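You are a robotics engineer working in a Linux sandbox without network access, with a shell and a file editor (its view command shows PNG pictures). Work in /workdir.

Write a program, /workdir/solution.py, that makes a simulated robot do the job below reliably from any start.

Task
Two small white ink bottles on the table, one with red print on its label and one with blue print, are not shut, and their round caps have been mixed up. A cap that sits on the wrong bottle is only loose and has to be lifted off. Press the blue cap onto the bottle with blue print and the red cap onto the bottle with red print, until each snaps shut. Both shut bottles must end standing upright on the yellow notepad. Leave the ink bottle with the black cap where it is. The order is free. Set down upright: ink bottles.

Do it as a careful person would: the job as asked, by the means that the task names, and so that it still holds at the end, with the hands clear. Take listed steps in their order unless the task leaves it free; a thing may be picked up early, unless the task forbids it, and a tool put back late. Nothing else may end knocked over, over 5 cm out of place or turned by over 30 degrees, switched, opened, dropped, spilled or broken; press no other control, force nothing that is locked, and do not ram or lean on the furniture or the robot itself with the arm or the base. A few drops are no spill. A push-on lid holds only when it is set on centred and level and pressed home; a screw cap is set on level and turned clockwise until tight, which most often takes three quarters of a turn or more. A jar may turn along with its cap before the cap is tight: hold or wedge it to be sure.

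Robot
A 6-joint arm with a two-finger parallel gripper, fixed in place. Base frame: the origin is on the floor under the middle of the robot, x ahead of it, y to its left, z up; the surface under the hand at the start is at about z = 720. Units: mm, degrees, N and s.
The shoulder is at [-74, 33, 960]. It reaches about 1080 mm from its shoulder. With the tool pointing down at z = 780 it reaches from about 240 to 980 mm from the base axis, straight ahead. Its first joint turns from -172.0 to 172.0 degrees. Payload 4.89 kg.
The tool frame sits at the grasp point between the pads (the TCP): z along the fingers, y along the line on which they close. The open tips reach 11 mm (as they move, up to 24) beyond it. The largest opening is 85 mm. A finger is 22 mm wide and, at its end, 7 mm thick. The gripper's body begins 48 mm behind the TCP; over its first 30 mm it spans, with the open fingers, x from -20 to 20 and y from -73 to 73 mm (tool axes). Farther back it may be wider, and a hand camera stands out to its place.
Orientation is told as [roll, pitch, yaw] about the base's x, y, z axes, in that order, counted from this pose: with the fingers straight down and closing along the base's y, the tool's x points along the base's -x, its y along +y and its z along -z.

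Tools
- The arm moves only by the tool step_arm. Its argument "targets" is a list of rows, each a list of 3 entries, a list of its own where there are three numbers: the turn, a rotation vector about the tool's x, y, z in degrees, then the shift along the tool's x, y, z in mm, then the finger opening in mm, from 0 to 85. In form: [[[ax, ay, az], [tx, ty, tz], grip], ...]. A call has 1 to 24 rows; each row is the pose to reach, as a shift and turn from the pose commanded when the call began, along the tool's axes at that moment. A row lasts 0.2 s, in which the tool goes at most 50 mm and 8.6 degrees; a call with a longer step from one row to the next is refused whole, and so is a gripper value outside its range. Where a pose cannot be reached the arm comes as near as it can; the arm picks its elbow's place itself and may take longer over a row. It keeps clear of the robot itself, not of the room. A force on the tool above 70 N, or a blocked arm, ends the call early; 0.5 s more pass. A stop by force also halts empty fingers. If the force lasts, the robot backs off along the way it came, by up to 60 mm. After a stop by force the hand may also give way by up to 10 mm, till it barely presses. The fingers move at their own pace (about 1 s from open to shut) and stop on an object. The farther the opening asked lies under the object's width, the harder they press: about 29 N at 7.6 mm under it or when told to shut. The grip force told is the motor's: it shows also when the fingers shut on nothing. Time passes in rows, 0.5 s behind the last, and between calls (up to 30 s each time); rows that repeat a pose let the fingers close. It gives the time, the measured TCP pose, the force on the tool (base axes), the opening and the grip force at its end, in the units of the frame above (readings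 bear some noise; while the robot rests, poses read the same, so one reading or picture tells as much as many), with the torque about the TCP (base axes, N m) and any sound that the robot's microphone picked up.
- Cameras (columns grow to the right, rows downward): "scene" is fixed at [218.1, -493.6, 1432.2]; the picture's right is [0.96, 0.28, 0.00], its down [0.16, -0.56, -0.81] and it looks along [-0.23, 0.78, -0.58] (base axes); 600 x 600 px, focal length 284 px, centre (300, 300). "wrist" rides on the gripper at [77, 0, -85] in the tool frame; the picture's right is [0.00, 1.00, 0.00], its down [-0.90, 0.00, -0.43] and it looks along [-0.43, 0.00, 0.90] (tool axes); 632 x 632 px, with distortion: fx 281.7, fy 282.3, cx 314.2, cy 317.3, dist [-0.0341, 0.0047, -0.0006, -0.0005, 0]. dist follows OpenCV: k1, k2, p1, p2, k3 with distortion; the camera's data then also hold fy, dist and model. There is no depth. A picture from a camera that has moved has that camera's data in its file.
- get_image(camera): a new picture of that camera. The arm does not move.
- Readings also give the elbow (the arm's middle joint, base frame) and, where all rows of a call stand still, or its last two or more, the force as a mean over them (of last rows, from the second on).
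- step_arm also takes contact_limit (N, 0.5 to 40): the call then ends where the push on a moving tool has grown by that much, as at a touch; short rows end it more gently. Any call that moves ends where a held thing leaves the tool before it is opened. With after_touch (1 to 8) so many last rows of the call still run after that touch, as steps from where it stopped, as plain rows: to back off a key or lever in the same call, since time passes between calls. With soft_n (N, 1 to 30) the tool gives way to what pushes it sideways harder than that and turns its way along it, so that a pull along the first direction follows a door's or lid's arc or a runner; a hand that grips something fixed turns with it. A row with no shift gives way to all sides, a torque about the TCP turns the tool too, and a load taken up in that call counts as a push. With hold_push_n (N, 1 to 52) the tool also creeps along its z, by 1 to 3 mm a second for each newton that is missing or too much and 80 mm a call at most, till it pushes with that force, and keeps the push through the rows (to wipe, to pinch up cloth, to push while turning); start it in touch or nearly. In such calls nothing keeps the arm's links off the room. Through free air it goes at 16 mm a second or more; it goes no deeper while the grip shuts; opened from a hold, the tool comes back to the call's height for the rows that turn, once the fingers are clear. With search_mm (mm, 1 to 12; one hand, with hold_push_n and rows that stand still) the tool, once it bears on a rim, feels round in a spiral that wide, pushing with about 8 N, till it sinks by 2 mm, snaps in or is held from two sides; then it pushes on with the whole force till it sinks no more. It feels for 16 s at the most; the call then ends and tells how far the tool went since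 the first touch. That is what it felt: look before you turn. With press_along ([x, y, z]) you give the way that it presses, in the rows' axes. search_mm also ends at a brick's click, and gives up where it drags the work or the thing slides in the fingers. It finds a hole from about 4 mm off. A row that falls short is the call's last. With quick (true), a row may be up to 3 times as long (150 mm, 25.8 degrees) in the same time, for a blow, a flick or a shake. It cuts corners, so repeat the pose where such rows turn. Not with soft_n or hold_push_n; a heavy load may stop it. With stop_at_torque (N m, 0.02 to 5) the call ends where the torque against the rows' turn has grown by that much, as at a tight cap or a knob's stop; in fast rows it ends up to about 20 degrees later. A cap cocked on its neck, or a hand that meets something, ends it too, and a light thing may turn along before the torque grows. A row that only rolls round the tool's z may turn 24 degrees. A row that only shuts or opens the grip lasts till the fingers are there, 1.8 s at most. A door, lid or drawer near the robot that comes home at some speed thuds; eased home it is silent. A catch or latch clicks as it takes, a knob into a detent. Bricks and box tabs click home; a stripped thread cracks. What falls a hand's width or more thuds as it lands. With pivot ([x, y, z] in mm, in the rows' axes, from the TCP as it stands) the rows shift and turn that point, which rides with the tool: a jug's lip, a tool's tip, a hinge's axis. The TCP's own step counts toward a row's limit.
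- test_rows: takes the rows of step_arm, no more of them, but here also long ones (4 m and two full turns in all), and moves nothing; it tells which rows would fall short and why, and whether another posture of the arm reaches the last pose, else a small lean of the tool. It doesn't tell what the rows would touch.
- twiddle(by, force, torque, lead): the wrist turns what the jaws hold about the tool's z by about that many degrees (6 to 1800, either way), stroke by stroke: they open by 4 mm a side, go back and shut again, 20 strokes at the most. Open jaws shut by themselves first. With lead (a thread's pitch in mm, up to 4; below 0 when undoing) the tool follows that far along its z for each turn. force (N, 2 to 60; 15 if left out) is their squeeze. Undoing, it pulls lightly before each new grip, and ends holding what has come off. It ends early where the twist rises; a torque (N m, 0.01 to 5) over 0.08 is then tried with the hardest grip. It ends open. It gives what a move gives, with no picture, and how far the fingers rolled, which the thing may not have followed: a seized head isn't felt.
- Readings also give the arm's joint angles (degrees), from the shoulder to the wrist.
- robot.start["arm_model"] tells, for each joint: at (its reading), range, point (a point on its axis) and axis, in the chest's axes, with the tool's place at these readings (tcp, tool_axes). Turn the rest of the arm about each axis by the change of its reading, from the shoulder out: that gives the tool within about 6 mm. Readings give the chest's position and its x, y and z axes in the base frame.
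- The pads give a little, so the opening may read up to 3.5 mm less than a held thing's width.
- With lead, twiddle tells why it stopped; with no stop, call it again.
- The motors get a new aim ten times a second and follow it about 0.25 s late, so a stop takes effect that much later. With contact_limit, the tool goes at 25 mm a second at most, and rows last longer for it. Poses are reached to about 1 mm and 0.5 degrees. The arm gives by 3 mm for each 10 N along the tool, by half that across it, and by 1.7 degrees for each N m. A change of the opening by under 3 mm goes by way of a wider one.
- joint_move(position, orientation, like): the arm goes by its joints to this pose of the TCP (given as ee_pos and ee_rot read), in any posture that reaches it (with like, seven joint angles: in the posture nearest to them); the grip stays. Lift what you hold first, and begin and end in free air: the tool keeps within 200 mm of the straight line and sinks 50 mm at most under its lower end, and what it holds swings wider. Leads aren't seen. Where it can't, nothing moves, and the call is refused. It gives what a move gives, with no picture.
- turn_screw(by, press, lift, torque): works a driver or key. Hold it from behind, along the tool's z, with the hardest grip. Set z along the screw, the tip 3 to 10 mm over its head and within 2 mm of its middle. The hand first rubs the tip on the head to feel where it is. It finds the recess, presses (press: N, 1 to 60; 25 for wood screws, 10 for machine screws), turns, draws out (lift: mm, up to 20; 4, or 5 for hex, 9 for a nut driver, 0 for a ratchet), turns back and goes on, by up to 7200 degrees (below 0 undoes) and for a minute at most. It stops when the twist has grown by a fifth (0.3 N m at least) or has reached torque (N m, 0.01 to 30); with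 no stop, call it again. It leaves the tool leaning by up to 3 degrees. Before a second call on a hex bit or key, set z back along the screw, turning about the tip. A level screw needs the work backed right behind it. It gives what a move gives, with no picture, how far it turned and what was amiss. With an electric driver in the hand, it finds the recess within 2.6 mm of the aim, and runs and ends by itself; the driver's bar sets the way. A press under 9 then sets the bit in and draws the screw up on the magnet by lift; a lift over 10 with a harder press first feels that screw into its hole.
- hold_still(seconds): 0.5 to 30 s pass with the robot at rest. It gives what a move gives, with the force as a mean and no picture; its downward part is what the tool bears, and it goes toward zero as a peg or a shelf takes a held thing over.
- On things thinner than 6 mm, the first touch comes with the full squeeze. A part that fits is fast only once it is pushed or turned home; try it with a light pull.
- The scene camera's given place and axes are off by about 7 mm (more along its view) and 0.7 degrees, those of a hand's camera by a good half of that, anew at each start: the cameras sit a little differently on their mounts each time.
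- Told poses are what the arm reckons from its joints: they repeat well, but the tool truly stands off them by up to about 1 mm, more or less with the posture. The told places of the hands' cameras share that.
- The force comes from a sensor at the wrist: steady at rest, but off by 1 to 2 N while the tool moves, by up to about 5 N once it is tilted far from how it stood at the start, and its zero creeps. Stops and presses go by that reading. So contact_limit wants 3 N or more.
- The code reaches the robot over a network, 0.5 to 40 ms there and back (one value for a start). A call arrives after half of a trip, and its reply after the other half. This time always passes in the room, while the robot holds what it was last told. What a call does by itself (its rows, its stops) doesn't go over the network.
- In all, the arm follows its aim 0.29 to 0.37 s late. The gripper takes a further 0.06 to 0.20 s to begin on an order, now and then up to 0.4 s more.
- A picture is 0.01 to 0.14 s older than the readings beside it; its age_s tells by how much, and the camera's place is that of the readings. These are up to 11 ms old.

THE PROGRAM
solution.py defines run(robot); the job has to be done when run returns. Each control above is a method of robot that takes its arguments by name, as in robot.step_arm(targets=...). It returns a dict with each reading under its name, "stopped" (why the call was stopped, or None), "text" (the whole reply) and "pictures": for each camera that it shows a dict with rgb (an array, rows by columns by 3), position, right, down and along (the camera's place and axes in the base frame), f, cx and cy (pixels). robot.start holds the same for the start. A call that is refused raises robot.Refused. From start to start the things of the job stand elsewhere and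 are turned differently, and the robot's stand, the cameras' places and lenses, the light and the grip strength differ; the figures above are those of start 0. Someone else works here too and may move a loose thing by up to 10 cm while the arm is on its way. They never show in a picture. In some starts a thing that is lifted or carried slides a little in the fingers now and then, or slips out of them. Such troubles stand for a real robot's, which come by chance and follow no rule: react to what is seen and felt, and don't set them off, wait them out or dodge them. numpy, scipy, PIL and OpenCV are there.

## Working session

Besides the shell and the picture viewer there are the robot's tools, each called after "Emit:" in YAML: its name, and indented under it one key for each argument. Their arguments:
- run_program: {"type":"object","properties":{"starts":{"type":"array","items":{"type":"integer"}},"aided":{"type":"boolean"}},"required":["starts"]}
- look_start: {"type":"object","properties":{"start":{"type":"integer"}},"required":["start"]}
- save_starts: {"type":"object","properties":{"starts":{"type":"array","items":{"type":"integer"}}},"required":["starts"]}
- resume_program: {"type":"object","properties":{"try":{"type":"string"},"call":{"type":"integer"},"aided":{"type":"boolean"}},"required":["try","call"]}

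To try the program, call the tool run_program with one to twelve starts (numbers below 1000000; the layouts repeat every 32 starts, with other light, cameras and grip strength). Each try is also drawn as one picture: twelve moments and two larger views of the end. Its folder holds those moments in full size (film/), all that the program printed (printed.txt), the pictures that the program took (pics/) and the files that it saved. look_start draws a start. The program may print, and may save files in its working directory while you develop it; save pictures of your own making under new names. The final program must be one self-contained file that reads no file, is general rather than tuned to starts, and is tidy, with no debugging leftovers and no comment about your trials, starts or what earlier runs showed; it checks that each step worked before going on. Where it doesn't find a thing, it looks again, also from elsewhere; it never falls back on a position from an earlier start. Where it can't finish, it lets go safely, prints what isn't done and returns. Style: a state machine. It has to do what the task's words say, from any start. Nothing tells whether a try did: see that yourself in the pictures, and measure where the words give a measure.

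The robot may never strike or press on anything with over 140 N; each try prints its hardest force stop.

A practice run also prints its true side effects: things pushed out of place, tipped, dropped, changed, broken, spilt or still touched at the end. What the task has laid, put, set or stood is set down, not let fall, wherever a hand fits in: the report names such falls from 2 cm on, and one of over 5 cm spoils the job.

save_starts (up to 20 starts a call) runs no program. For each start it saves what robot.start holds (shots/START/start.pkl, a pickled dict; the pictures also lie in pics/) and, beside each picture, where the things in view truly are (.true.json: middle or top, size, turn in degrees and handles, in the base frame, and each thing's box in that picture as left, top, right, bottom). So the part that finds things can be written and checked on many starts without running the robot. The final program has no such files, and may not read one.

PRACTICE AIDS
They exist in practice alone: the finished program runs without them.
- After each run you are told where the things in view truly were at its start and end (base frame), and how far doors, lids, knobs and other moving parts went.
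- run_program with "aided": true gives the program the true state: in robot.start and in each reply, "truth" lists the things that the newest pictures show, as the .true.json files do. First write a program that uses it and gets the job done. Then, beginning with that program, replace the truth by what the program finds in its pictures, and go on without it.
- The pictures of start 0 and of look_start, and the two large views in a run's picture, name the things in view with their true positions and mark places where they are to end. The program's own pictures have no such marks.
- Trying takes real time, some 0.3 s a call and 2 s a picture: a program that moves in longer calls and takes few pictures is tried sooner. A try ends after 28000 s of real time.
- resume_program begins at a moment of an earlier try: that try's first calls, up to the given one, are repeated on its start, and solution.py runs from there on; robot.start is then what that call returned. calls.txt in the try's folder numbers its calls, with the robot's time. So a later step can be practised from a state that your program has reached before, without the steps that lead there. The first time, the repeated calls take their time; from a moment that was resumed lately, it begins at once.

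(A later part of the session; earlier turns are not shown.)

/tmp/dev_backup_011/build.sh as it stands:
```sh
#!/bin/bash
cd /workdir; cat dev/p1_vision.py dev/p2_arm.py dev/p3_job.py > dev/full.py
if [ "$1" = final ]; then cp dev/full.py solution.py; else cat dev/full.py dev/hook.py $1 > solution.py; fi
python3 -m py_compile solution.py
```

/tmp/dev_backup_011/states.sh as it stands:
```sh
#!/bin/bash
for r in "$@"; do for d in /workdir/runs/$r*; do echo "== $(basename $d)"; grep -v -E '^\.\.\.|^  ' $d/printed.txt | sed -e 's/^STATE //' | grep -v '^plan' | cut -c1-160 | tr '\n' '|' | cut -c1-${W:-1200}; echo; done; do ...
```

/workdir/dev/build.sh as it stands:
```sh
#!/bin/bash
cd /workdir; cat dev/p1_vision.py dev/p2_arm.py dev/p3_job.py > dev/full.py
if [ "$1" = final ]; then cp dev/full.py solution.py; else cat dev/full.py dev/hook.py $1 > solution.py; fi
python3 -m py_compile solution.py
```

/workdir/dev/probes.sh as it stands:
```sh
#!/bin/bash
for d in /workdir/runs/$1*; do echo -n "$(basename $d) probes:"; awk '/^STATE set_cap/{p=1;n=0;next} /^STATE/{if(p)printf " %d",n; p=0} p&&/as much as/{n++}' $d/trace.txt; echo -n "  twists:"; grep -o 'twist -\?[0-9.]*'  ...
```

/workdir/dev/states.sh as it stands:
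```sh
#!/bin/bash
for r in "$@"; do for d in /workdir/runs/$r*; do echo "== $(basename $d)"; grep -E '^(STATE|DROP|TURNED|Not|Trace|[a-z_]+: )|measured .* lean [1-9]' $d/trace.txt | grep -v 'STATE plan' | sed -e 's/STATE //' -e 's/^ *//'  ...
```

```bash
cd /workdir && dev/probes.sh 022; dev/states.sh 022 | cut -c1-600; grep -v 'picture' runs/022_start59/trace.txt | sed -n '30,200p' | cut -c1-210
```

```text
022_start21 probes: 3 1  twists: grasp pitches: 0.1 0.1 -6.1 0.3
022_start23 probes: 2 1  twists: grasp pitches: -0.1 0.0 0.1 0.2
022_start24 probes: 1 1  twists: grasp pitches: 0.0 -0.3 -29.7 -17.9
022_start43 probes: 1 1  twists: grasp pitches: -0.2 -0.1 -0.1 -0.1
022_start50 probes: 1 1  twists: grasp pitches: 0.0 -0.1 0.0 -0.2
022_start54 probes: 2 2  twists: grasp pitches: 0.1 0.1 -0.2 0.1
022_start55 probes: 1 1  twists: grasp pitches: -0.1 0.1 -0.2 0.0
022_start56 probes: 1 1  twists: grasp pitches: 0.3 -0.2 -29.7 -17.7
022_start59 probes: 1 0 0 0 2  twists: grasp pitches: -0.2 0.2 -0.1 0.1 -0.2 -0.4 -0.2 0.1
022_start64 probes: 1 1  twists: grasp pitches: -0.2 0.0 -0.1 -0.1
022_start66 probes: 2 1  twists: grasp pitches: -0.3 -0.2 -6.3 0.0
022_start73 probes: 1 1  twists: grasp pitches: -0.1 0.0 -29.8 -30.0 -29.8 -12.0
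== 022_start21
survey|calibrate|take_cap blue|set_cap blue|press_cap blue|take_cap red|set_cap red|press_cap red|take_bottle blue|carry_bottle blue|take_bottle red|carry_bottle red|verify red|

== 022_start23
survey|calibrate|take_cap blue|set_cap blue|press_cap blue|take_cap red|set_cap red|press_cap red|take_bottle blue|carry_bottle blue|take_bottle red|carry_bottle red|verify red|

== 022_start24
survey|calibrate|take_cap blue|set_cap blue|press_cap blue|take_cap red|set_cap red|press_cap red|take_bottle blue|carry_bottle blue|take_bottle red|carry_bottle red|verify red|

== 022_start43
survey|calibrate|take_cap blue|set_cap blue|press_cap blue|take_cap red|set_cap red|press_cap red|take_bottle blue|carry_bottle blue|take_bottle red|carry_bottle red|verify red|

== 022_start50
survey|calibrate|take_cap blue|set_cap blue|press_cap blue|take_cap red|set_cap red|press_cap red|take_bottle blue|carry_bottle blue|take_bottle red|carry_bottle red|verify red|

== 022_start54
survey|calibrate|take_cap blue|set_cap blue|press_cap blue|take_cap red|set_cap red|press_cap red|take_bottle blue|carry_bottle blue|take_bottle red|carry_bottle red|verify red|

== 022_start55
survey|calibrate|take_cap blue|set_cap blue|press_cap blue|take_cap red|set_cap red|press_cap red|take_bottle blue|carry_bottle blue|take_bottle red|carry_bottle red|verify red|

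== 022_start56
survey|calibrate|take_cap blue|set_cap blue|press_cap blue|take_cap red|set_cap red|press_cap red|take_bottle blue|carry_bottle blue|take_bottle red|carry_bottle red|verify red|

== 022_start59
survey|calibrate|take_cap blue|set_cap blue|press_cap blue|take_cap red|set_cap red|set_cap: a move was stopped (stopped in row 11: the held thing left the tool; the commanded pose is |recover red|survey red|take_cap red|set_cap red|set_cap: a move was stopped (stopped in row 9: the held thing left the tool; the commanded pose is n|recover red|survey red|take_cap red|set_cap red|set_cap: a move was stopped (stopped in row 9: the held thing left the tool; the commanded pose is n|recover red|survey red|push_cap red|measured red [303.27 502.93 782.93] lean 19 to -23|take_cap red|measured red [303

== 022_start64
survey|calibrate|take_cap blue|set_cap blue|press_cap blue|take_cap red|set_cap red|press_cap red|take_bottle blue|carry_bottle blue|take_bottle red|carry_bottle red|verify red|

== 022_start66
survey|calibrate|take_cap blue|set_cap blue|press_cap blue|take_cap red|set_cap red|press_cap red|take_bottle blue|carry_bottle blue|take_bottle red|carry_bottle red|verify red|

== 022_start73
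survey|calibrate|take_cap blue|set_cap blue|press_cap blue|take_cap red|set_cap red|press_cap red|take_bottle blue|carry_bottle blue|carry_bottle: a move was stopped (stopped in row 11: the held thing left the tool; the commanded pos|recover blue|survey blue|take_bottle blue|carry_bottle blue|carry_bottle: a move was stopped (stopped in row 11: the held thing left the tool; the commanded pos|recover blue|survey blue|take_bottle blue|carry_bottle blue|take_bottle red|carry_bottle red|verify red|

     saw [('blue', 'B', 'red', [298.6, 503.2, 778.5]), (None, 'B', 'blue', [149.3, 503.8, 776.0])]
  #37 47.6 p[362.4, 519.5, 823.7] r[0.2, -0.2, 64.7] f[0.0, 0.0, 0.3] g52.4/0 ['mean force: [0.6, 0.15, 0.14]']
  #40 50.5 p[271.0, 562.9, 823.6] r[-0.1, -0.2, 64.7] f[0.8, -0.4, 0.3] g52.4/0 ['mean force: [0.49, -0.17, 0.43]']
     measured blue [298.99 504.38 777.11] lean 0 to 0
  #43 53.2 p[298.7, 504.5, 819.1] r[-0.1, -0.3, 64.6] f[0.1, 0.3, 0.5] g52.4/0 ['mean force: [0.48, -0.09, 0.51]']
  #44 55.6 p[299.1, 505.1, 788.0] r[-0.1, -0.2, 64.7] f[0.9, -0.1, 0.8] g52.4/0 
  #47 58.4 p[299.1, 505.1, 787.9] r[-0.1, -0.2, 64.7] f[0.9, -0.4, 0.6] g32.3/40 ['mean force: [0.78, -0.33, 0.8]']
     grasped [ 0.73 -0.19 10.79]
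  #48 61.0 p[299.5, 504.9, 806.6] r[-0.1, -0.2, 64.7] f[1.2, -0.3, 0.0] g32.3/40 ['mean force: [1.16, -0.37, 0.12]'] TRUE cap in hand [-0.25 -0.38 16.6 ] tilt 0
     held [ 0.92  0.64 10.53] twist -0.0 True
STATE plan blue
STATE set_cap blue
  #51 63.7 p[299.3, 504.8, 821.9] r[-0.1, -0.2, 64.7] f[0.8, -0.1, -0.2] g32.3/40 ['mean force: [0.53, -0.27, 0.13]'] TRUE cap in hand [ 0.    0.38 15.9 ] tilt 0
  #52 65.6 p[206.0, 536.9, 822.7] r[0.0, -0.1, 80.0] f[0.7, -0.2, 0.4] g32.3/40 ['mean force: [0.63, -0.09, 0.56]'] TRUE cap in hand [-1.05  0.19 16.7 ] tilt 0
  #55 68.9 p[107.7, 554.1, 821.2] r[-0.1, -0.1, 80.0] f[0.8, 0.1, 0.5] g32.3/40 ['mean force: [0.35, 0.11, 0.37]'] TRUE cap in hand [-0.91 -0.11 16.2 ] tilt 0
     measured None [149.1  504.04 775.78] lean 0 to 0
     held [ 0.42  0.65 10.3 ] twist -0.0 True
  #58 71.4 p[107.9, 553.9, 823.6] r[-0.1, -0.1, 80.0] f[1.1, -0.1, 0.3] g32.3/40 ['mean force: [1.0, -0.06, 0.32]'] TRUE cap in hand [-0.09 -0.05 16.6 ] tilt 0
  #59 73.1 p[148.9, 504.5, 854.2] r[-0.1, -0.1, 80.0] f[0.4, 0.1, 0.6] g32.3/40 ['mean force: [0.86, -0.33, 0.73]'] TRUE cap in hand [-0.48  0.02 16.2 ] tilt 0
     held [ 0.44  0.92 10.63] twist -0.0 True
  #62 77.3 p[150.8, 504.4, 803.1] r[-0.1, -0.1, 80.0] f[0.4, -0.3, 0.9] g31.9/40 ['mean force: [0.43, -0.27, 0.83]'] TRUE cap in hand [-0.6  -0.06 16.1 ] tilt 0
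  #63 78.6 p[149.9, 504.5, 802.1] r[-0.1, -0.1, 80.0] f[0.5, 0.1, 0.9] g31.9/40 ['mean force: [0.51, 0.06, 0.95]'] TRUE cap in hand [-0.48  0.02 16.1 ] tilt 0
  #64 82.1 p[149.9, 504.5, 789.5] r[-0.1, -0.1, 80.0] f[0.9, 0.1, 1.6] g31.9/40 ['stopped in row 15: the force on the tool changed by as much as was ask'] TRUE cap in hand [-0.48  0.02 16.5 ] tilt 0
STATE press_cap blue
  #65 84.6 p[150.2, 505.1, 788.4] r[0.0, -0.1, 80.0] f[0.3, 0.1, 2.0] g31.9/40 ['heard: snap', 'stopped in row 10: the force on the tool changed by as much as was ask'] TRUE cap in hand [-0.82  0.35 16.4 ] tilt
  #66 86.1 p[150.1, 504.4, 788.2] r[0.0, -0.1, 80.0] f[0.6, 0.1, 0.6] g51.9/0 ['mean force: [0.56, 0.13, 0.92]'] TRUE cap in hand [-1.53  0.38 16.2 ] tilt 0
  #67 88.0 p[150.0, 504.0, 818.4] r[0.0, -0.1, 80.0] f[0.0, 0.0, 0.5] g51.9/0 ['mean force: [0.17, -0.06, 0.45]']
STATE plan blue
STATE take_cap red
  #68 89.9 p[286.5, 479.3, 901.7] r[0.0, -20.2, 64.8] f[0.5, -0.4, 0.7] g84.7/0 ['mean force: [0.9, -0.4, 0.89]']
     saw [('blue', 'B', 'blue', [149.4, 504.6, 778.5]), (None, 'B', 'red', [298.6, 503.7, 776.0])]
  #71 93.7 p[385.8, 680.2, 859.4] r[0.1, -20.0, 64.2] f[0.7, -0.1, 1.3] g84.7/0 ['mean force: [1.16, 0.71, 1.06]']
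     saw [('red', '-', None, [398.7, 718.3, 733.4])]
  #74 96.9 p[461.7, 735.2, 818.6] r[0.0, -0.1, 64.8] f[0.1, 0.2, 1.1] g51.9/0 ['mean force: [0.53, 0.01, 0.82]']
  #77 99.8 p[371.3, 778.0, 818.6] r[0.0, -0.1, 64.8] f[1.0, 0.4, 0.5] g51.9/0 ['mean force: [0.58, 0.4, 0.72]']
     measured red [399.08 719.19 732.32] lean 0 to 0
  #80 102.5 p[399.3, 719.2, 819.3] r[-0.1, 0.2, 64.8] f[0.6, 0.4, 0.7] g51.9/0 ['mean force: [0.73, -0.3, 0.56]']
  #81 107.0 p[399.5, 718.8, 744.1] r[-0.1, 0.2, 64.8] f[0.6, 0.0, 0.7] g51.9/0 
  #84 109.9 p[399.5, 718.9, 744.1] r[-0.1, 0.2, 64.8] f[0.7, 0.1, 0.9] g31.9/40 ['mean force: [0.73, 0.02, 0.63]']
     grasped [-0.12  0.52 11.78]
  #85 112.2 p[399.2, 718.8, 760.2] r[-0.1, 0.2, 64.8] f[0.8, -0.4, 0.4] g31.9/40 ['mean force: [0.66, -0.02, 0.51]'] TRUE cap in hand [-1.06  0.72 17.2 ] tilt 0
STATE plan red
STATE set_cap red
  #86 114.7 p[399.2, 718.8, 822.2] r[-0.1, 0.2, 64.8] f[0.9, 0.7, 0.4] g31.9/40 ['mean force: [0.85, 0.27, 0.52]'] TRUE cap in hand [-1.06  0.72 18.2 ] tilt 0
  #87 117.3 p[363.9, 529.8, 823.7] r[-0.1, 0.2, 64.8] f[0.5, -0.3, 0.6] g0.0/28 ['mean force: [0.58, -0.69, 0.31]', 'stopped in row 11: the held thing left the tool; the commanded pose is'] TRUE cap in hand [-5
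set_cap: a move was stopped (stopped in row 11: the held thing left the tool; the commanded pose is now the measured one)
STATE recover red
  #88 118.4 p[363.9, 530.8, 823.6] r[-0.1, 0.2, 64.8] f[0.5, 0.0, 0.7] g0.0/29 ['mean force: [0.31, -0.15, 0.74]'] TRUE cap in hand [-51.87  -5.53  96.43] tilt 0
STATE survey red
  #89 120.5 p[284.4, 523.8, 1019.5] r[-0.1, 0.1, 66.7] f[0.7, 0.0, 0.9] g84.7/0 ['mean force: [0.08, -0.37, 0.98]']
     saw [('blue', 'B', 'blue', [149.0, 504.9, 778.5]), ('red', '-', None, [389.0, 574.3, 733.4]), (None, 'B', None, [298.4, 504.2, 776.0]), ('black', 'B', None, [507.8, 514.1, 778.5])]
  #92 124.2 p[351.8, 679.7, 1020.6] r[0.2, -12.1, 66.6] f[0.7, -0.2, 1.0] g84.7/0 ['mean force: [0.94, 0.7, 1.03]']
     saw [('red', '-', None, [389.4, 574.7, 733.4])]
  #95 128.5 p[287.3, 479.0, 872.5] r[-0.2, -20.2, 64.8] f[0.8, 0.6, 0.5] g84.7/0 ['mean force: [0.77, -0.24, 0.76]']
     saw [('blue', 'B', 'blue', [149.6, 504.2, 778.5]), ('red', '-', None, [388.6, 573.1, 733.4]), (None, 'B', 'red', [298.3, 503.3, 776.0])]
     pad (array([245.38, 802.45, 728.  ]), array([144.22, 190.14]), 31.759481430053714)
STATE plan red
STATE take_cap red
  #98 131.2 p[286.0, 477.0, 902.6] r[-0.2, -20.2, 64.8] f[0.8, 0.4, 0.5] g84.7/0 ['mean force: [0.57, -0.01, 0.64]']
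     saw [('blue', 'B', 'blue', [149.3, 504.4, 778.5]), ('red', '-', None, [388.8, 573.4, 733.4]), (None, 'B', 'red', [298.4, 503.6, 776.0])]
  #101 134.4 p[374.9, 548.3, 858.6] r[0.2, -19.7, 60.3] f[0.4, -0.3, 1.0] g84.7/0 ['mean force: [1.21, 0.76, 0.87]']
     saw [('red', '-', None, [389.2, 573.8, 733.4]), (None, 'B', 'red', [298.9, 504.2, 776.0]), ('black', 'B', None, [507.5, 513.7, 778.5])]
  #104 137.6 p[453.3, 584.7, 819.0] r[0.2, 0.0, 60.1] f[0.7, 0.3, 1.0] g51.9/0 ['mean force: [0.88, 0.55, 0.65]']
  #107 140.5 p[366.3, 636.2, 819.1] r[0.1, 0.0, 60.1] f[0.9, 0.0, 0.7] g51.9/0 ['mean force: [0.39, 0.26, 0.72]']
     measured red [389.47 574.4  732.59] lean 0 to 0
  #110 143.2 p[389.5, 574.5, 818.9] r[0.2, -0.1, 60.1] f[0.5, 0.5, 0.5] g51.9/0 ['mean force: [0.72, -0.11, 0.41]']
  #111 147.7 p[390.2, 574.3, 744.8] r[0.2, -0.1, 60.1] f[0.6, 0.5, 1.2] g51.9/0 
  #114 150.6 p[390.2, 574.3, 744.8] r[0.2, -0.1, 60.1] f[0.4, 0.5, 1.2] g31.9/40 ['mean force: [0.5, 0.52, 1.11]']
     grasped [ 0.3   0.64 12.21]
  #115 152.9 p[390.0, 574.2, 760.4] r[0.2, -0.1, 60.1] f[0.6, 0.6, 0.0] g31.9/40 ['mean force: [0.67, 0.36, -0.09]'] TRUE cap in hand [-0.66  0.33 18.4 ] tilt 0
STATE plan red
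STATE set_cap red
  #116 155.6 p[389.8, 574.0, 822.6] r[0.2, -0.1, 60.1] f[0.8, 0.5, 0.6] g0.0/30 ['mean force: [0.5, 0.29, 0.61]', 'stopped in row 9: the held thing left the tool; the commanded pose is '] TRUE cap in hand [ -4.
set_cap: a move was stopped (stopped in row 9: the held thing left the tool; the commanded pose is now the measured one)
STATE recover red
  #117 156.8 p[389.8, 574.0, 822.6] r[0.2, -0.1, 60.1] f[0.6, 0.4, 0.5] g0.0/30 ['mean force: [0.68, 0.41, 0.61]'] TRUE cap in hand [ -4.18 -11.91  95.57] tilt 0
STATE survey red
  #118 159.1 p[291.8, 520.6, 1020.1] r[0.2, -0.1, 65.8] f[1.3, 0.4, 0.0] g85.1/0 ['mean force: [0.3, -0.01, 0.9]']
     saw [('blue', 'B', 'blue', [149.1, 505.0, 778.5]), ('red', '-', None, [400.5, 570.7, 733.4]), (None, 'B', None, [298.4, 504.3, 776.0]), ('black', 'B', None, [507.7, 514.0, 778.5])]
  #121 162.8 p[360.2, 676.2, 1019.5] r[-0.1, -11.8, 66.0] f[0.8, 0.1, 1.0] g85.1/0 ['mean force: [1.12, 0.88, 1.04]']
     saw [('red', '-', None, [401.1, 571.4, 733.4])]
  #124 167.0 p[287.3, 478.2, 872.1] r[-0.3, -20.1, 64.9] f[1.2, 0.3, 1.3] g85.1/0 ['mean force: [1.19, -0.32, 1.18]']
     saw [('blue', 'B', 'blue', [149.4, 504.3, 778.5]), ('red', '-', None, [400.1, 569.5, 733.4]), (None, 'B', 'red', [298.3, 503.3, 776.0])]
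     pad (array([245.63, 802.59, 728.  ]), array([144.34, 190.38]), 31.701433181762695)
STATE plan red
STATE take_cap red
  #127 169.7 p[286.0, 477.3, 902.5] r[0.2, -19.8, 64.7] f[1.1, -0.2, 1.0] g85.1/0 ['mean force: [0.91, -0.15, 1.03]']
     saw [('blue', 'B', 'blue', [149.5, 504.5, 778.5]), ('red', '-', None, [400.3, 569.9, 733.4]), (None, 'B', 'red', [298.4, 503.7, 776.0])]
  #130 172.9 p[386.1, 545.7, 859.8] r[-0.1, -20.2, 59.2] f[0.9, 0.2, 1.0] g85.1/0 ['mean force: [1.54, 0.84, 0.9]']
     saw [('red', '-', None, [401.0, 570.6, 733.4]), (None, 'B', 'red', [298.9, 504.3, 776.0]), ('black', 'B', None, [507.9, 513.8, 778.5])]
  #133 176.1 p[465.0, 580.9, 819.4] r[0.1, 0.1, 59.2] f[1.0, 0.5, 1.2] g52.4/0 ['mean force: [1.14, 0.43, 0.76]']
  #136 179.0 p[379.8, 632.9, 818.7] r[0.1, 0.1, 59.2] f[1.5, 0.3, 0.4] g52.4/0 ['mean force: [1.06, 0.56, 0.77]']
     measured red [401.   571.19 732.43] lean 0 to 0
  #139 181.7 p[401.1, 570.5, 818.7] r[0.1, 0.1, 59.2] f[0.5, 0.9, 0.9] g52.4/0 ['mean force: [0.8, 0.26, 0.84]']
  #140 186.2 p[400.9, 571.7, 744.5] r[0.1, 0.1, 59.2] f[0.9, 0.3, 1.1] g52.4/0 
  #143 189.1 p[400.8, 571.7, 744.5] r[0.1, 0.1, 59.2] f[0.8, 0.5, 1.2] g32.3/40 ['mean force: [0.79, 0.39, 1.22]']
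     grasped [ 0.32 -0.45 12.07]
  #144 191.4 p[400.9, 571.5, 760.8] r[0.1, 0.1, 59.2] f[1.3, 0.4, 0.4] g32.3/40 ['mean force: [1.27, 0.49, 0.6]'] TRUE cap in hand [-0.51  0.14 17.8 ] tilt 0
STATE plan red
STATE set_cap red
  #145 193.9 p[401.0, 571.4, 822.2] r[0.1, 0.1, 59.2] f[0.6, 0.2, 0.7] g32.3/40 ['mean force: [0.76, 0.38, 0.84]'] TRUE cap in hand [-0.55  0.28 18.2 ] tilt 0
  #146 195.6 p[361.8, 521.2, 822.2] r[0.0, 0.3, 64.6] f[1.2, 0.9, 1.2] g32.3/40 ['mean force: [0.69, 0.44, 1.06]'] TRUE cap in hand [-0.9   0.16 18.2 ] tilt 0
  #149 198.7 p[271.8, 563.1, 822.8] r[0.0, -0.1, 64.6] f[1.1, 0.2, 0.9] g32.3/39 ['mean force: [0.82, 0.53, 0.88]'] TRUE cap in hand [-0.87  0.21 17.8 ] tilt 0
     measured None [298.58 504.24 775.69] lean 0 to 0
     held [ 0.49  0.87 12.33] twist -0.0 True
  #152 201.6 p[299.6, 504.7, 855.4] r[0.0, -0.1, 64.5] f[0.7, 0.5, 0.9] g32.3/40 ['mean force: [0.83, -0.05, 1.0]'] TRUE cap in hand [-0.41 -0.23 18.4 ] tilt 0
     held [ 0.51  0.44 12.17] twist -0.0 True
  #155 205.2 p[299.5, 504.4, 815.3] r[0.0, -0.1, 64.5] f[0.7, 0.4, 0.5] g0.0/32 ['stopped in row 9: the held thing left the tool; the commanded pose is '] TRUE cap in hand [-1.55 -2.   38.3 ] tilt 20
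set_cap: a move was stopped (stopped in row 9: the held thing left the tool; the commanded pose is now the measured one)
STATE recover red
  #156 206.3 p[299.5, 504.4, 815.6] r[0.0, -0.1, 64.5] f[0.6, 0.3, 0.8] g0.0/32 ['mean force: [0.54, 0.46, 0.54]'] TRUE cap in hand [-1.55 -2.   38.6 ] tilt 20
  #157 207.6 p[299.2, 504.1, 823.0] r[0.0, -0.1, 64.5] f[0.7, 0.7, 0.5] g0.0/32 ['mean force: [0.6, 0.61, 0.46]']
STATE survey red
  #158 209.7 p[294.4, 520.2, 1019.6] r[0.2, 0.2, 65.6] f[0.6, 0.6, 0.8] g84.7/0 ['mean force: [0.31, 0.18, 1.47]']
     saw [('blue', 'B', 'blue', [149.1, 505.1, 778.5]), ('red', 'B', None, [301.4, 504.7, 778.5]), ('black', 'B', None, [507.9, 513.9, 778.5])]
  #161 213.4 p[362.8, 674.9, 1020.5] r[-0.2, -12.2, 65.9] f[0.9, 0.5, 1.1] g84.7/0 ['mean force: [1.07, 1.26, 1.31]']
     saw []
  #164 238.8 p[289.5, 478.8, 875.6] r[0.2, -19.8, 64.5] f[0.7, 0.3, 1.3] g84.7/0 ['mean force: [0.58, -0.12, 1.01]']
     saw [('blue', 'B', 'blue', [149.5, 504.5, 778.5]), ('red', 'B', None, [302.7, 507.3, 778.5])]
  #167 242.8 p[314.6, 481.4, 875.0] r[-0.2, -20.0, 114.4] f[0.4, 0.5, 0.7] g84.7/0 ['mean force: [0.31, 0.4, 0.78]']
     saw [('blue', 'B', 'blue', [149.6, 504.7, 778.5]), ('red', 'B', 'red', [301.8, 506.3, 778.5], 20)]
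     pad (array([245.47, 802.29, 728.  ]), array([144.3 , 190.38]), 31.759481430053714)
STATE plan red
STATE push_cap red
  #170 247.3 p[289.4, 480.5, 904.9] r[0.0, -19.9, 64.7] f[0.3, 0.2, 0.6] g84.7/0 ['mean force: [0.58, 0.18, 0.7]']
     saw [('blue', 'B', 'blue', [149.2, 504.6, 778.5]), ('red', 'B', 'red', [302.1, 506.9, 778.5])]
  #173 250.5 p[365.3, 522.8, 823.9] r[0.0, -0.3, 64.4] f[0.6, 0.6, 0.6] g51.9/0 ['mean force: [1.06, 0.54, 0.48]']
  #176 253.4 p[275.0, 566.4, 823.9] r[0.0, -0.3, 64.4] f[1.2, 0.3, 0.4] g51.9/0 ['mean force: [0.41, 0.56, 0.4]']
     measured red [303.27 502.93 782.93] lean 19 to -23
STATE take_cap red
  #179 256.9 p[290.9, 477.7, 910.1] r[0.0, -19.9, 64.4] f[0.5, 0.1, 0.8] g84.7/0 ['mean force: [0.71, -0.6, 1.22]']
     saw [('blue', 'B', 'blue', [149.5, 504.6, 778.5]), ('red', 'B', 'red', [302.5, 506.9, 778.5]), ('black', 'B', None, [507.6, 513.5, 778.5])]
  #182 259.7 p[290.4, 480.7, 904.4] r[0.0, -19.8, 64.4] f[0.6, 0.7, 1.4] g84.7/0 ['mean force: [0.59, 0.55, 1.49]']
     saw [('blue', 'B', 'blue', [149.4, 504.7, 778.5]), ('red', 'B', 'red', [302.4, 506.8, 778.5])]
  #185 262.9 p[365.9, 523.3, 824.3] r[0.2, 0.0, 64.4] f[0.3, 0.7, 0.6] g51.9/0 ['mean force: [1.02, 0.76, 0.24]']
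  #188 265.8 p[275.4, 566.7, 823.7] r[0.1, 0.0, 64.4] f[1.1, 0.4, 0.9] g51.9/0 ['mean force: [0.27, 0.75, 0.74]']
     measured red [303.32 503.   782.91] lean 20 to -23
  #191 270.9 p[301.2, 503.5, 819.1] r[0.3, -0.2, -20.9] f[0.2, 1.0, 0.7] g51.9/0 ['mean force: [0.38, 0.66, 0.8]']
  #192 273.0 p[301.2, 503.5, 794.0] r[0.3, -0.2, -20.9] f[0.7, 0.4, 0.8] g51.9/0 
  #195 275.9 p[301.2, 503.5, 794.0] r[0.3, -0.2, -20.9] f[0.5, 0.7, 1.4] g31.9/40 ['mean force: [0.66, 0.68, 1.46]']
     grasped [ 0.12  0.3  10.7 ]
  #196 278.4 p[301.1, 503.7, 812.2] r[0.3, -0.2, -20.9] f[0.3, 0.4, 0.9] g31.9/40 ['mean force: [0.34, 0.43, 0.94]'] TRUE cap in hand [-0.68  0.52 16.21] tilt 20
     held [ 0.12  0.3  10.7 ] twist 0.0 False
STATE plan red
STATE park_cap red
  #199 281.1 p[301.3, 503.6, 822.3] r[0.3, -0.2, -20.9] f[0.9, 0.7, 0.9] g31.9/40 ['mean force: [0.73, 0.57, 0.71]'] TRUE cap in hand [-0.45  0.54 16.3 ] tilt 20
  #200 284.4 p[309.1, 520.9, 975.8] r[-0.1, 0.1, 64.4] f[0.5, 0.4, 0.5] g31.9/39 ['mean force: [0.37, 0.14, 0.62]'] TRUE cap in hand [-0.98  0.59 16.8 ] tilt 20
     saw [('blue', 'B', 'blue', [149.4, 504.9, 778.5]), (None, 'B', 'red', [298.9, 504.1, 776.0])]
  #203 289.0 p[404.0, 427.0, 821.8] r[0.0, -0.1, 51.3] f[0.0, 0.7, 1.1] g31.9/39 ['mean force: [0.61, 0.6, 0.9]'] TRUE cap in hand [-1.38 -0.16 16.8 ] tilt 20
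  #204 291.5 p[403.9, 426.9, 769.4] r[0.0, -0.1, 51.3] f[-0.1, 0.3, 0.6] g31.9/40 ['mean force: [0.12, 0.48, 0.53]'] TRUE cap in hand [-1.52 -0.17 16.4 ] tilt 20
  #205 295.3 p[404.0, 427.1, 748.1] r[0.0, -0.1, 51.3] f[0.2, 0.9, 2.0] g31.9/39 ['stopped in row 17: the force on the tool changed by as much as was ask'] TRUE cap in hand [-1.3  -0.22 16.1 ] tilt 20
  #206 296.8 p[404.0, 427.0, 748.1] r[0.0, -0.1, 51.3] f[0.5, 0.8, 1.6] g51.9/0 ['mean force: [0.36, 0.81, 1.63]'] TRUE cap in hand [-1.37 -0.16 21.1 ] tilt 0
  #207 299.6 p[404.1, 426.5, 818.9] r[0.0, -0.1, 51.3] f[0.0, 0.7, 0.5] g51.9/0 ['mean force: [0.05, 0.41, 0.7]']
STATE plan red
STATE take_cap red
  #208 301.5 p[286.7, 478.7, 902.4] r[-0.1, -20.2, 64.6] f[0.9, 0.2, 0.5] g84.7/0 ['mean force: [0.19, 0.43, 1.13]']
     saw [('blue', 'B', 'blue', [149.5, 504.4, 778.5]), ('red', '-', None, [402.7, 427.2, 733.4]), (None, 'B', 'red', [298.7, 503.4, 776.0])]
  #211 304.7 p[384.8, 404.8, 859.6] r[0.0, -19.6, 51.3] f[0.7, 0.6, 1.1] g84.7/0 ['mean force: [1.25, 0.35, 0.79]']
     saw [('red', '-', None, [403.1, 427.1, 733.4]), (None, 'B', 'red', [299.1, 503.2, 776.0])]
  #214 307.8 p[468.7, 428.1, 819.3] r[0.1, -0.3, 51.3] f[0.2, 0.2, 0.6] g51.9/0 ['mean force: [0.67, 0.47, 0.46]']
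  #217 310.7 p[390.3, 492.1, 819.2] r[0.1, -0.4, 51.3] f[1.4, 0.2, 1.1] g51.9/0 ['mean force: [0.67, 0.75, 0.91]']
     measured red [403.57 427.5  732.69] lean 0 to 0
  #220 313.4 p[403.6, 427.4, 818.6] r[0.1, -0.4, 51.3] f[0.5, 0.5, 0.8] g51.9/0 ['mean force: [0.48, -0.09, 0.69]']
  #221 317.9 p[403.1, 427.0, 744.4] r[0.1, -0.4, 51.3] f[0.1, 0.2, 1.2] g51.9/0 
  #224 320.8 p[403.2, 427.0, 744.5] r[0.1, -0.4, 51.3] f[0.3, 0.4, 0.9] g31.9/39 ['mean force: [0.01, 0.48, 1.03]']
     grasped [-0.54  0.   11.82]
  #225 323.1 p[403.3, 426.9, 760.7] r[0.1, -0.4, 51.3] f[0.7, 0.2, 0.3] g31.9/40 ['mean force: [0.66, 0.29, 0.4]'] TRUE cap in hand [-1.95  0.74 17.72] tilt 0
STATE plan red
STATE set_cap red
  #226 325.6 p[403.1, 427.5, 822.4] r[0.1, -0.4, 51.3] f[0.3, 0.4, 0.6] g31.9/40 ['mean force: [0.39, 0.23, 0.71]'] TRUE cap in hand [-1.61  0.21 17.41] tilt 0
  #227 327.7 p[362.5, 520.6, 822.4] r[0.0, -0.6, 64.3] f[0.6, 0.5, 0.7] g31.9/40 ['mean force: [0.61, 0.42, 0.91]'] TRUE cap in hand [-1.3   0.16 17.41] tilt 0
```

```bash
cd /workdir && grep -h 'held thing left' runs/*/trace.txt | grep -v '^  #' | cut -d: -f1 | sort | uniq -c; grep -h -E '^[a-z_]+: ' runs/01[5-9]*/trace.txt runs/02*/trace.txt | cut -c1-80 | sed 's/row [0-9]*/row N/' | sort | uniq -c | sort -rn; dev/build.sh final; awk 'length>100' solution.py | head; python3 -m pyflakes solution.py 2>/dev/null | head; grep -n -i -E 'truth|open\(|pickle|start [0-9]|trial[^[ ]|debug' solution.py | head -20; wc -l solution.py; cat dev/ends.py
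```

```text
      3 carry_bottle
      1 park_cap
      6 set_cap
      1 take_bottle
     17 take_bottle: out of reach
     17 survey: row N steps farther than a row can; nothing moved
      4 set_cap: the cap doesn't go over the neck
      2 set_cap: a thing has moved
      2 set_cap: a move was stopped (stopped in row N: the held thing left the tool; the
      2 carry_bottle: a move was stopped (stopped in row N: the held thing left the too
      1 set_cap: a move was stopped (stopped in row N: the held thing left the tool; th
295:        values = solve(lambda trial: [outline.errors(*placed(trial)) for outline in outlines]
458:        trial, places = values[:6], values[6:].reshape(-1, 3)
460:        return [outline.errors(place, mount=trial) for place, traced in zip(places, outlines)
1011:                values = solve(lambda trial: [outline.errors(*placed(trial)),
1436 solution.py
import sys,glob,cv2,numpy as np
ims=[]
for d in sorted(glob.glob(f'/workdir/runs/{sys.argv[1]}*'),key=lambda d:int(d.split('start')[1])):
    f=sorted(glob.glob(d+'/pics/*_wrist.png'))[-2]
    im=cv2.imread(f)[150:450,166:466]; im=np.clip(im*(200/np.percentile(im,90)),0,255).astype(np.uint8)
    im=cv2.resize(im,None,fx=1.5,fy=1.5,interpolation=cv2.INTER_CUBIC)
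    cv2.putText(im,d.split('_')[-1],(5,20),0,.7,(0,0,255),2); ims.append(im)
while len(ims)%4: ims.append(ims[0]*0)
cv2.imwrite('/tmp/a.png',np.vstack([np.hstack(ims[i:i+4]) for i in range(0,len(ims),4)]))
```

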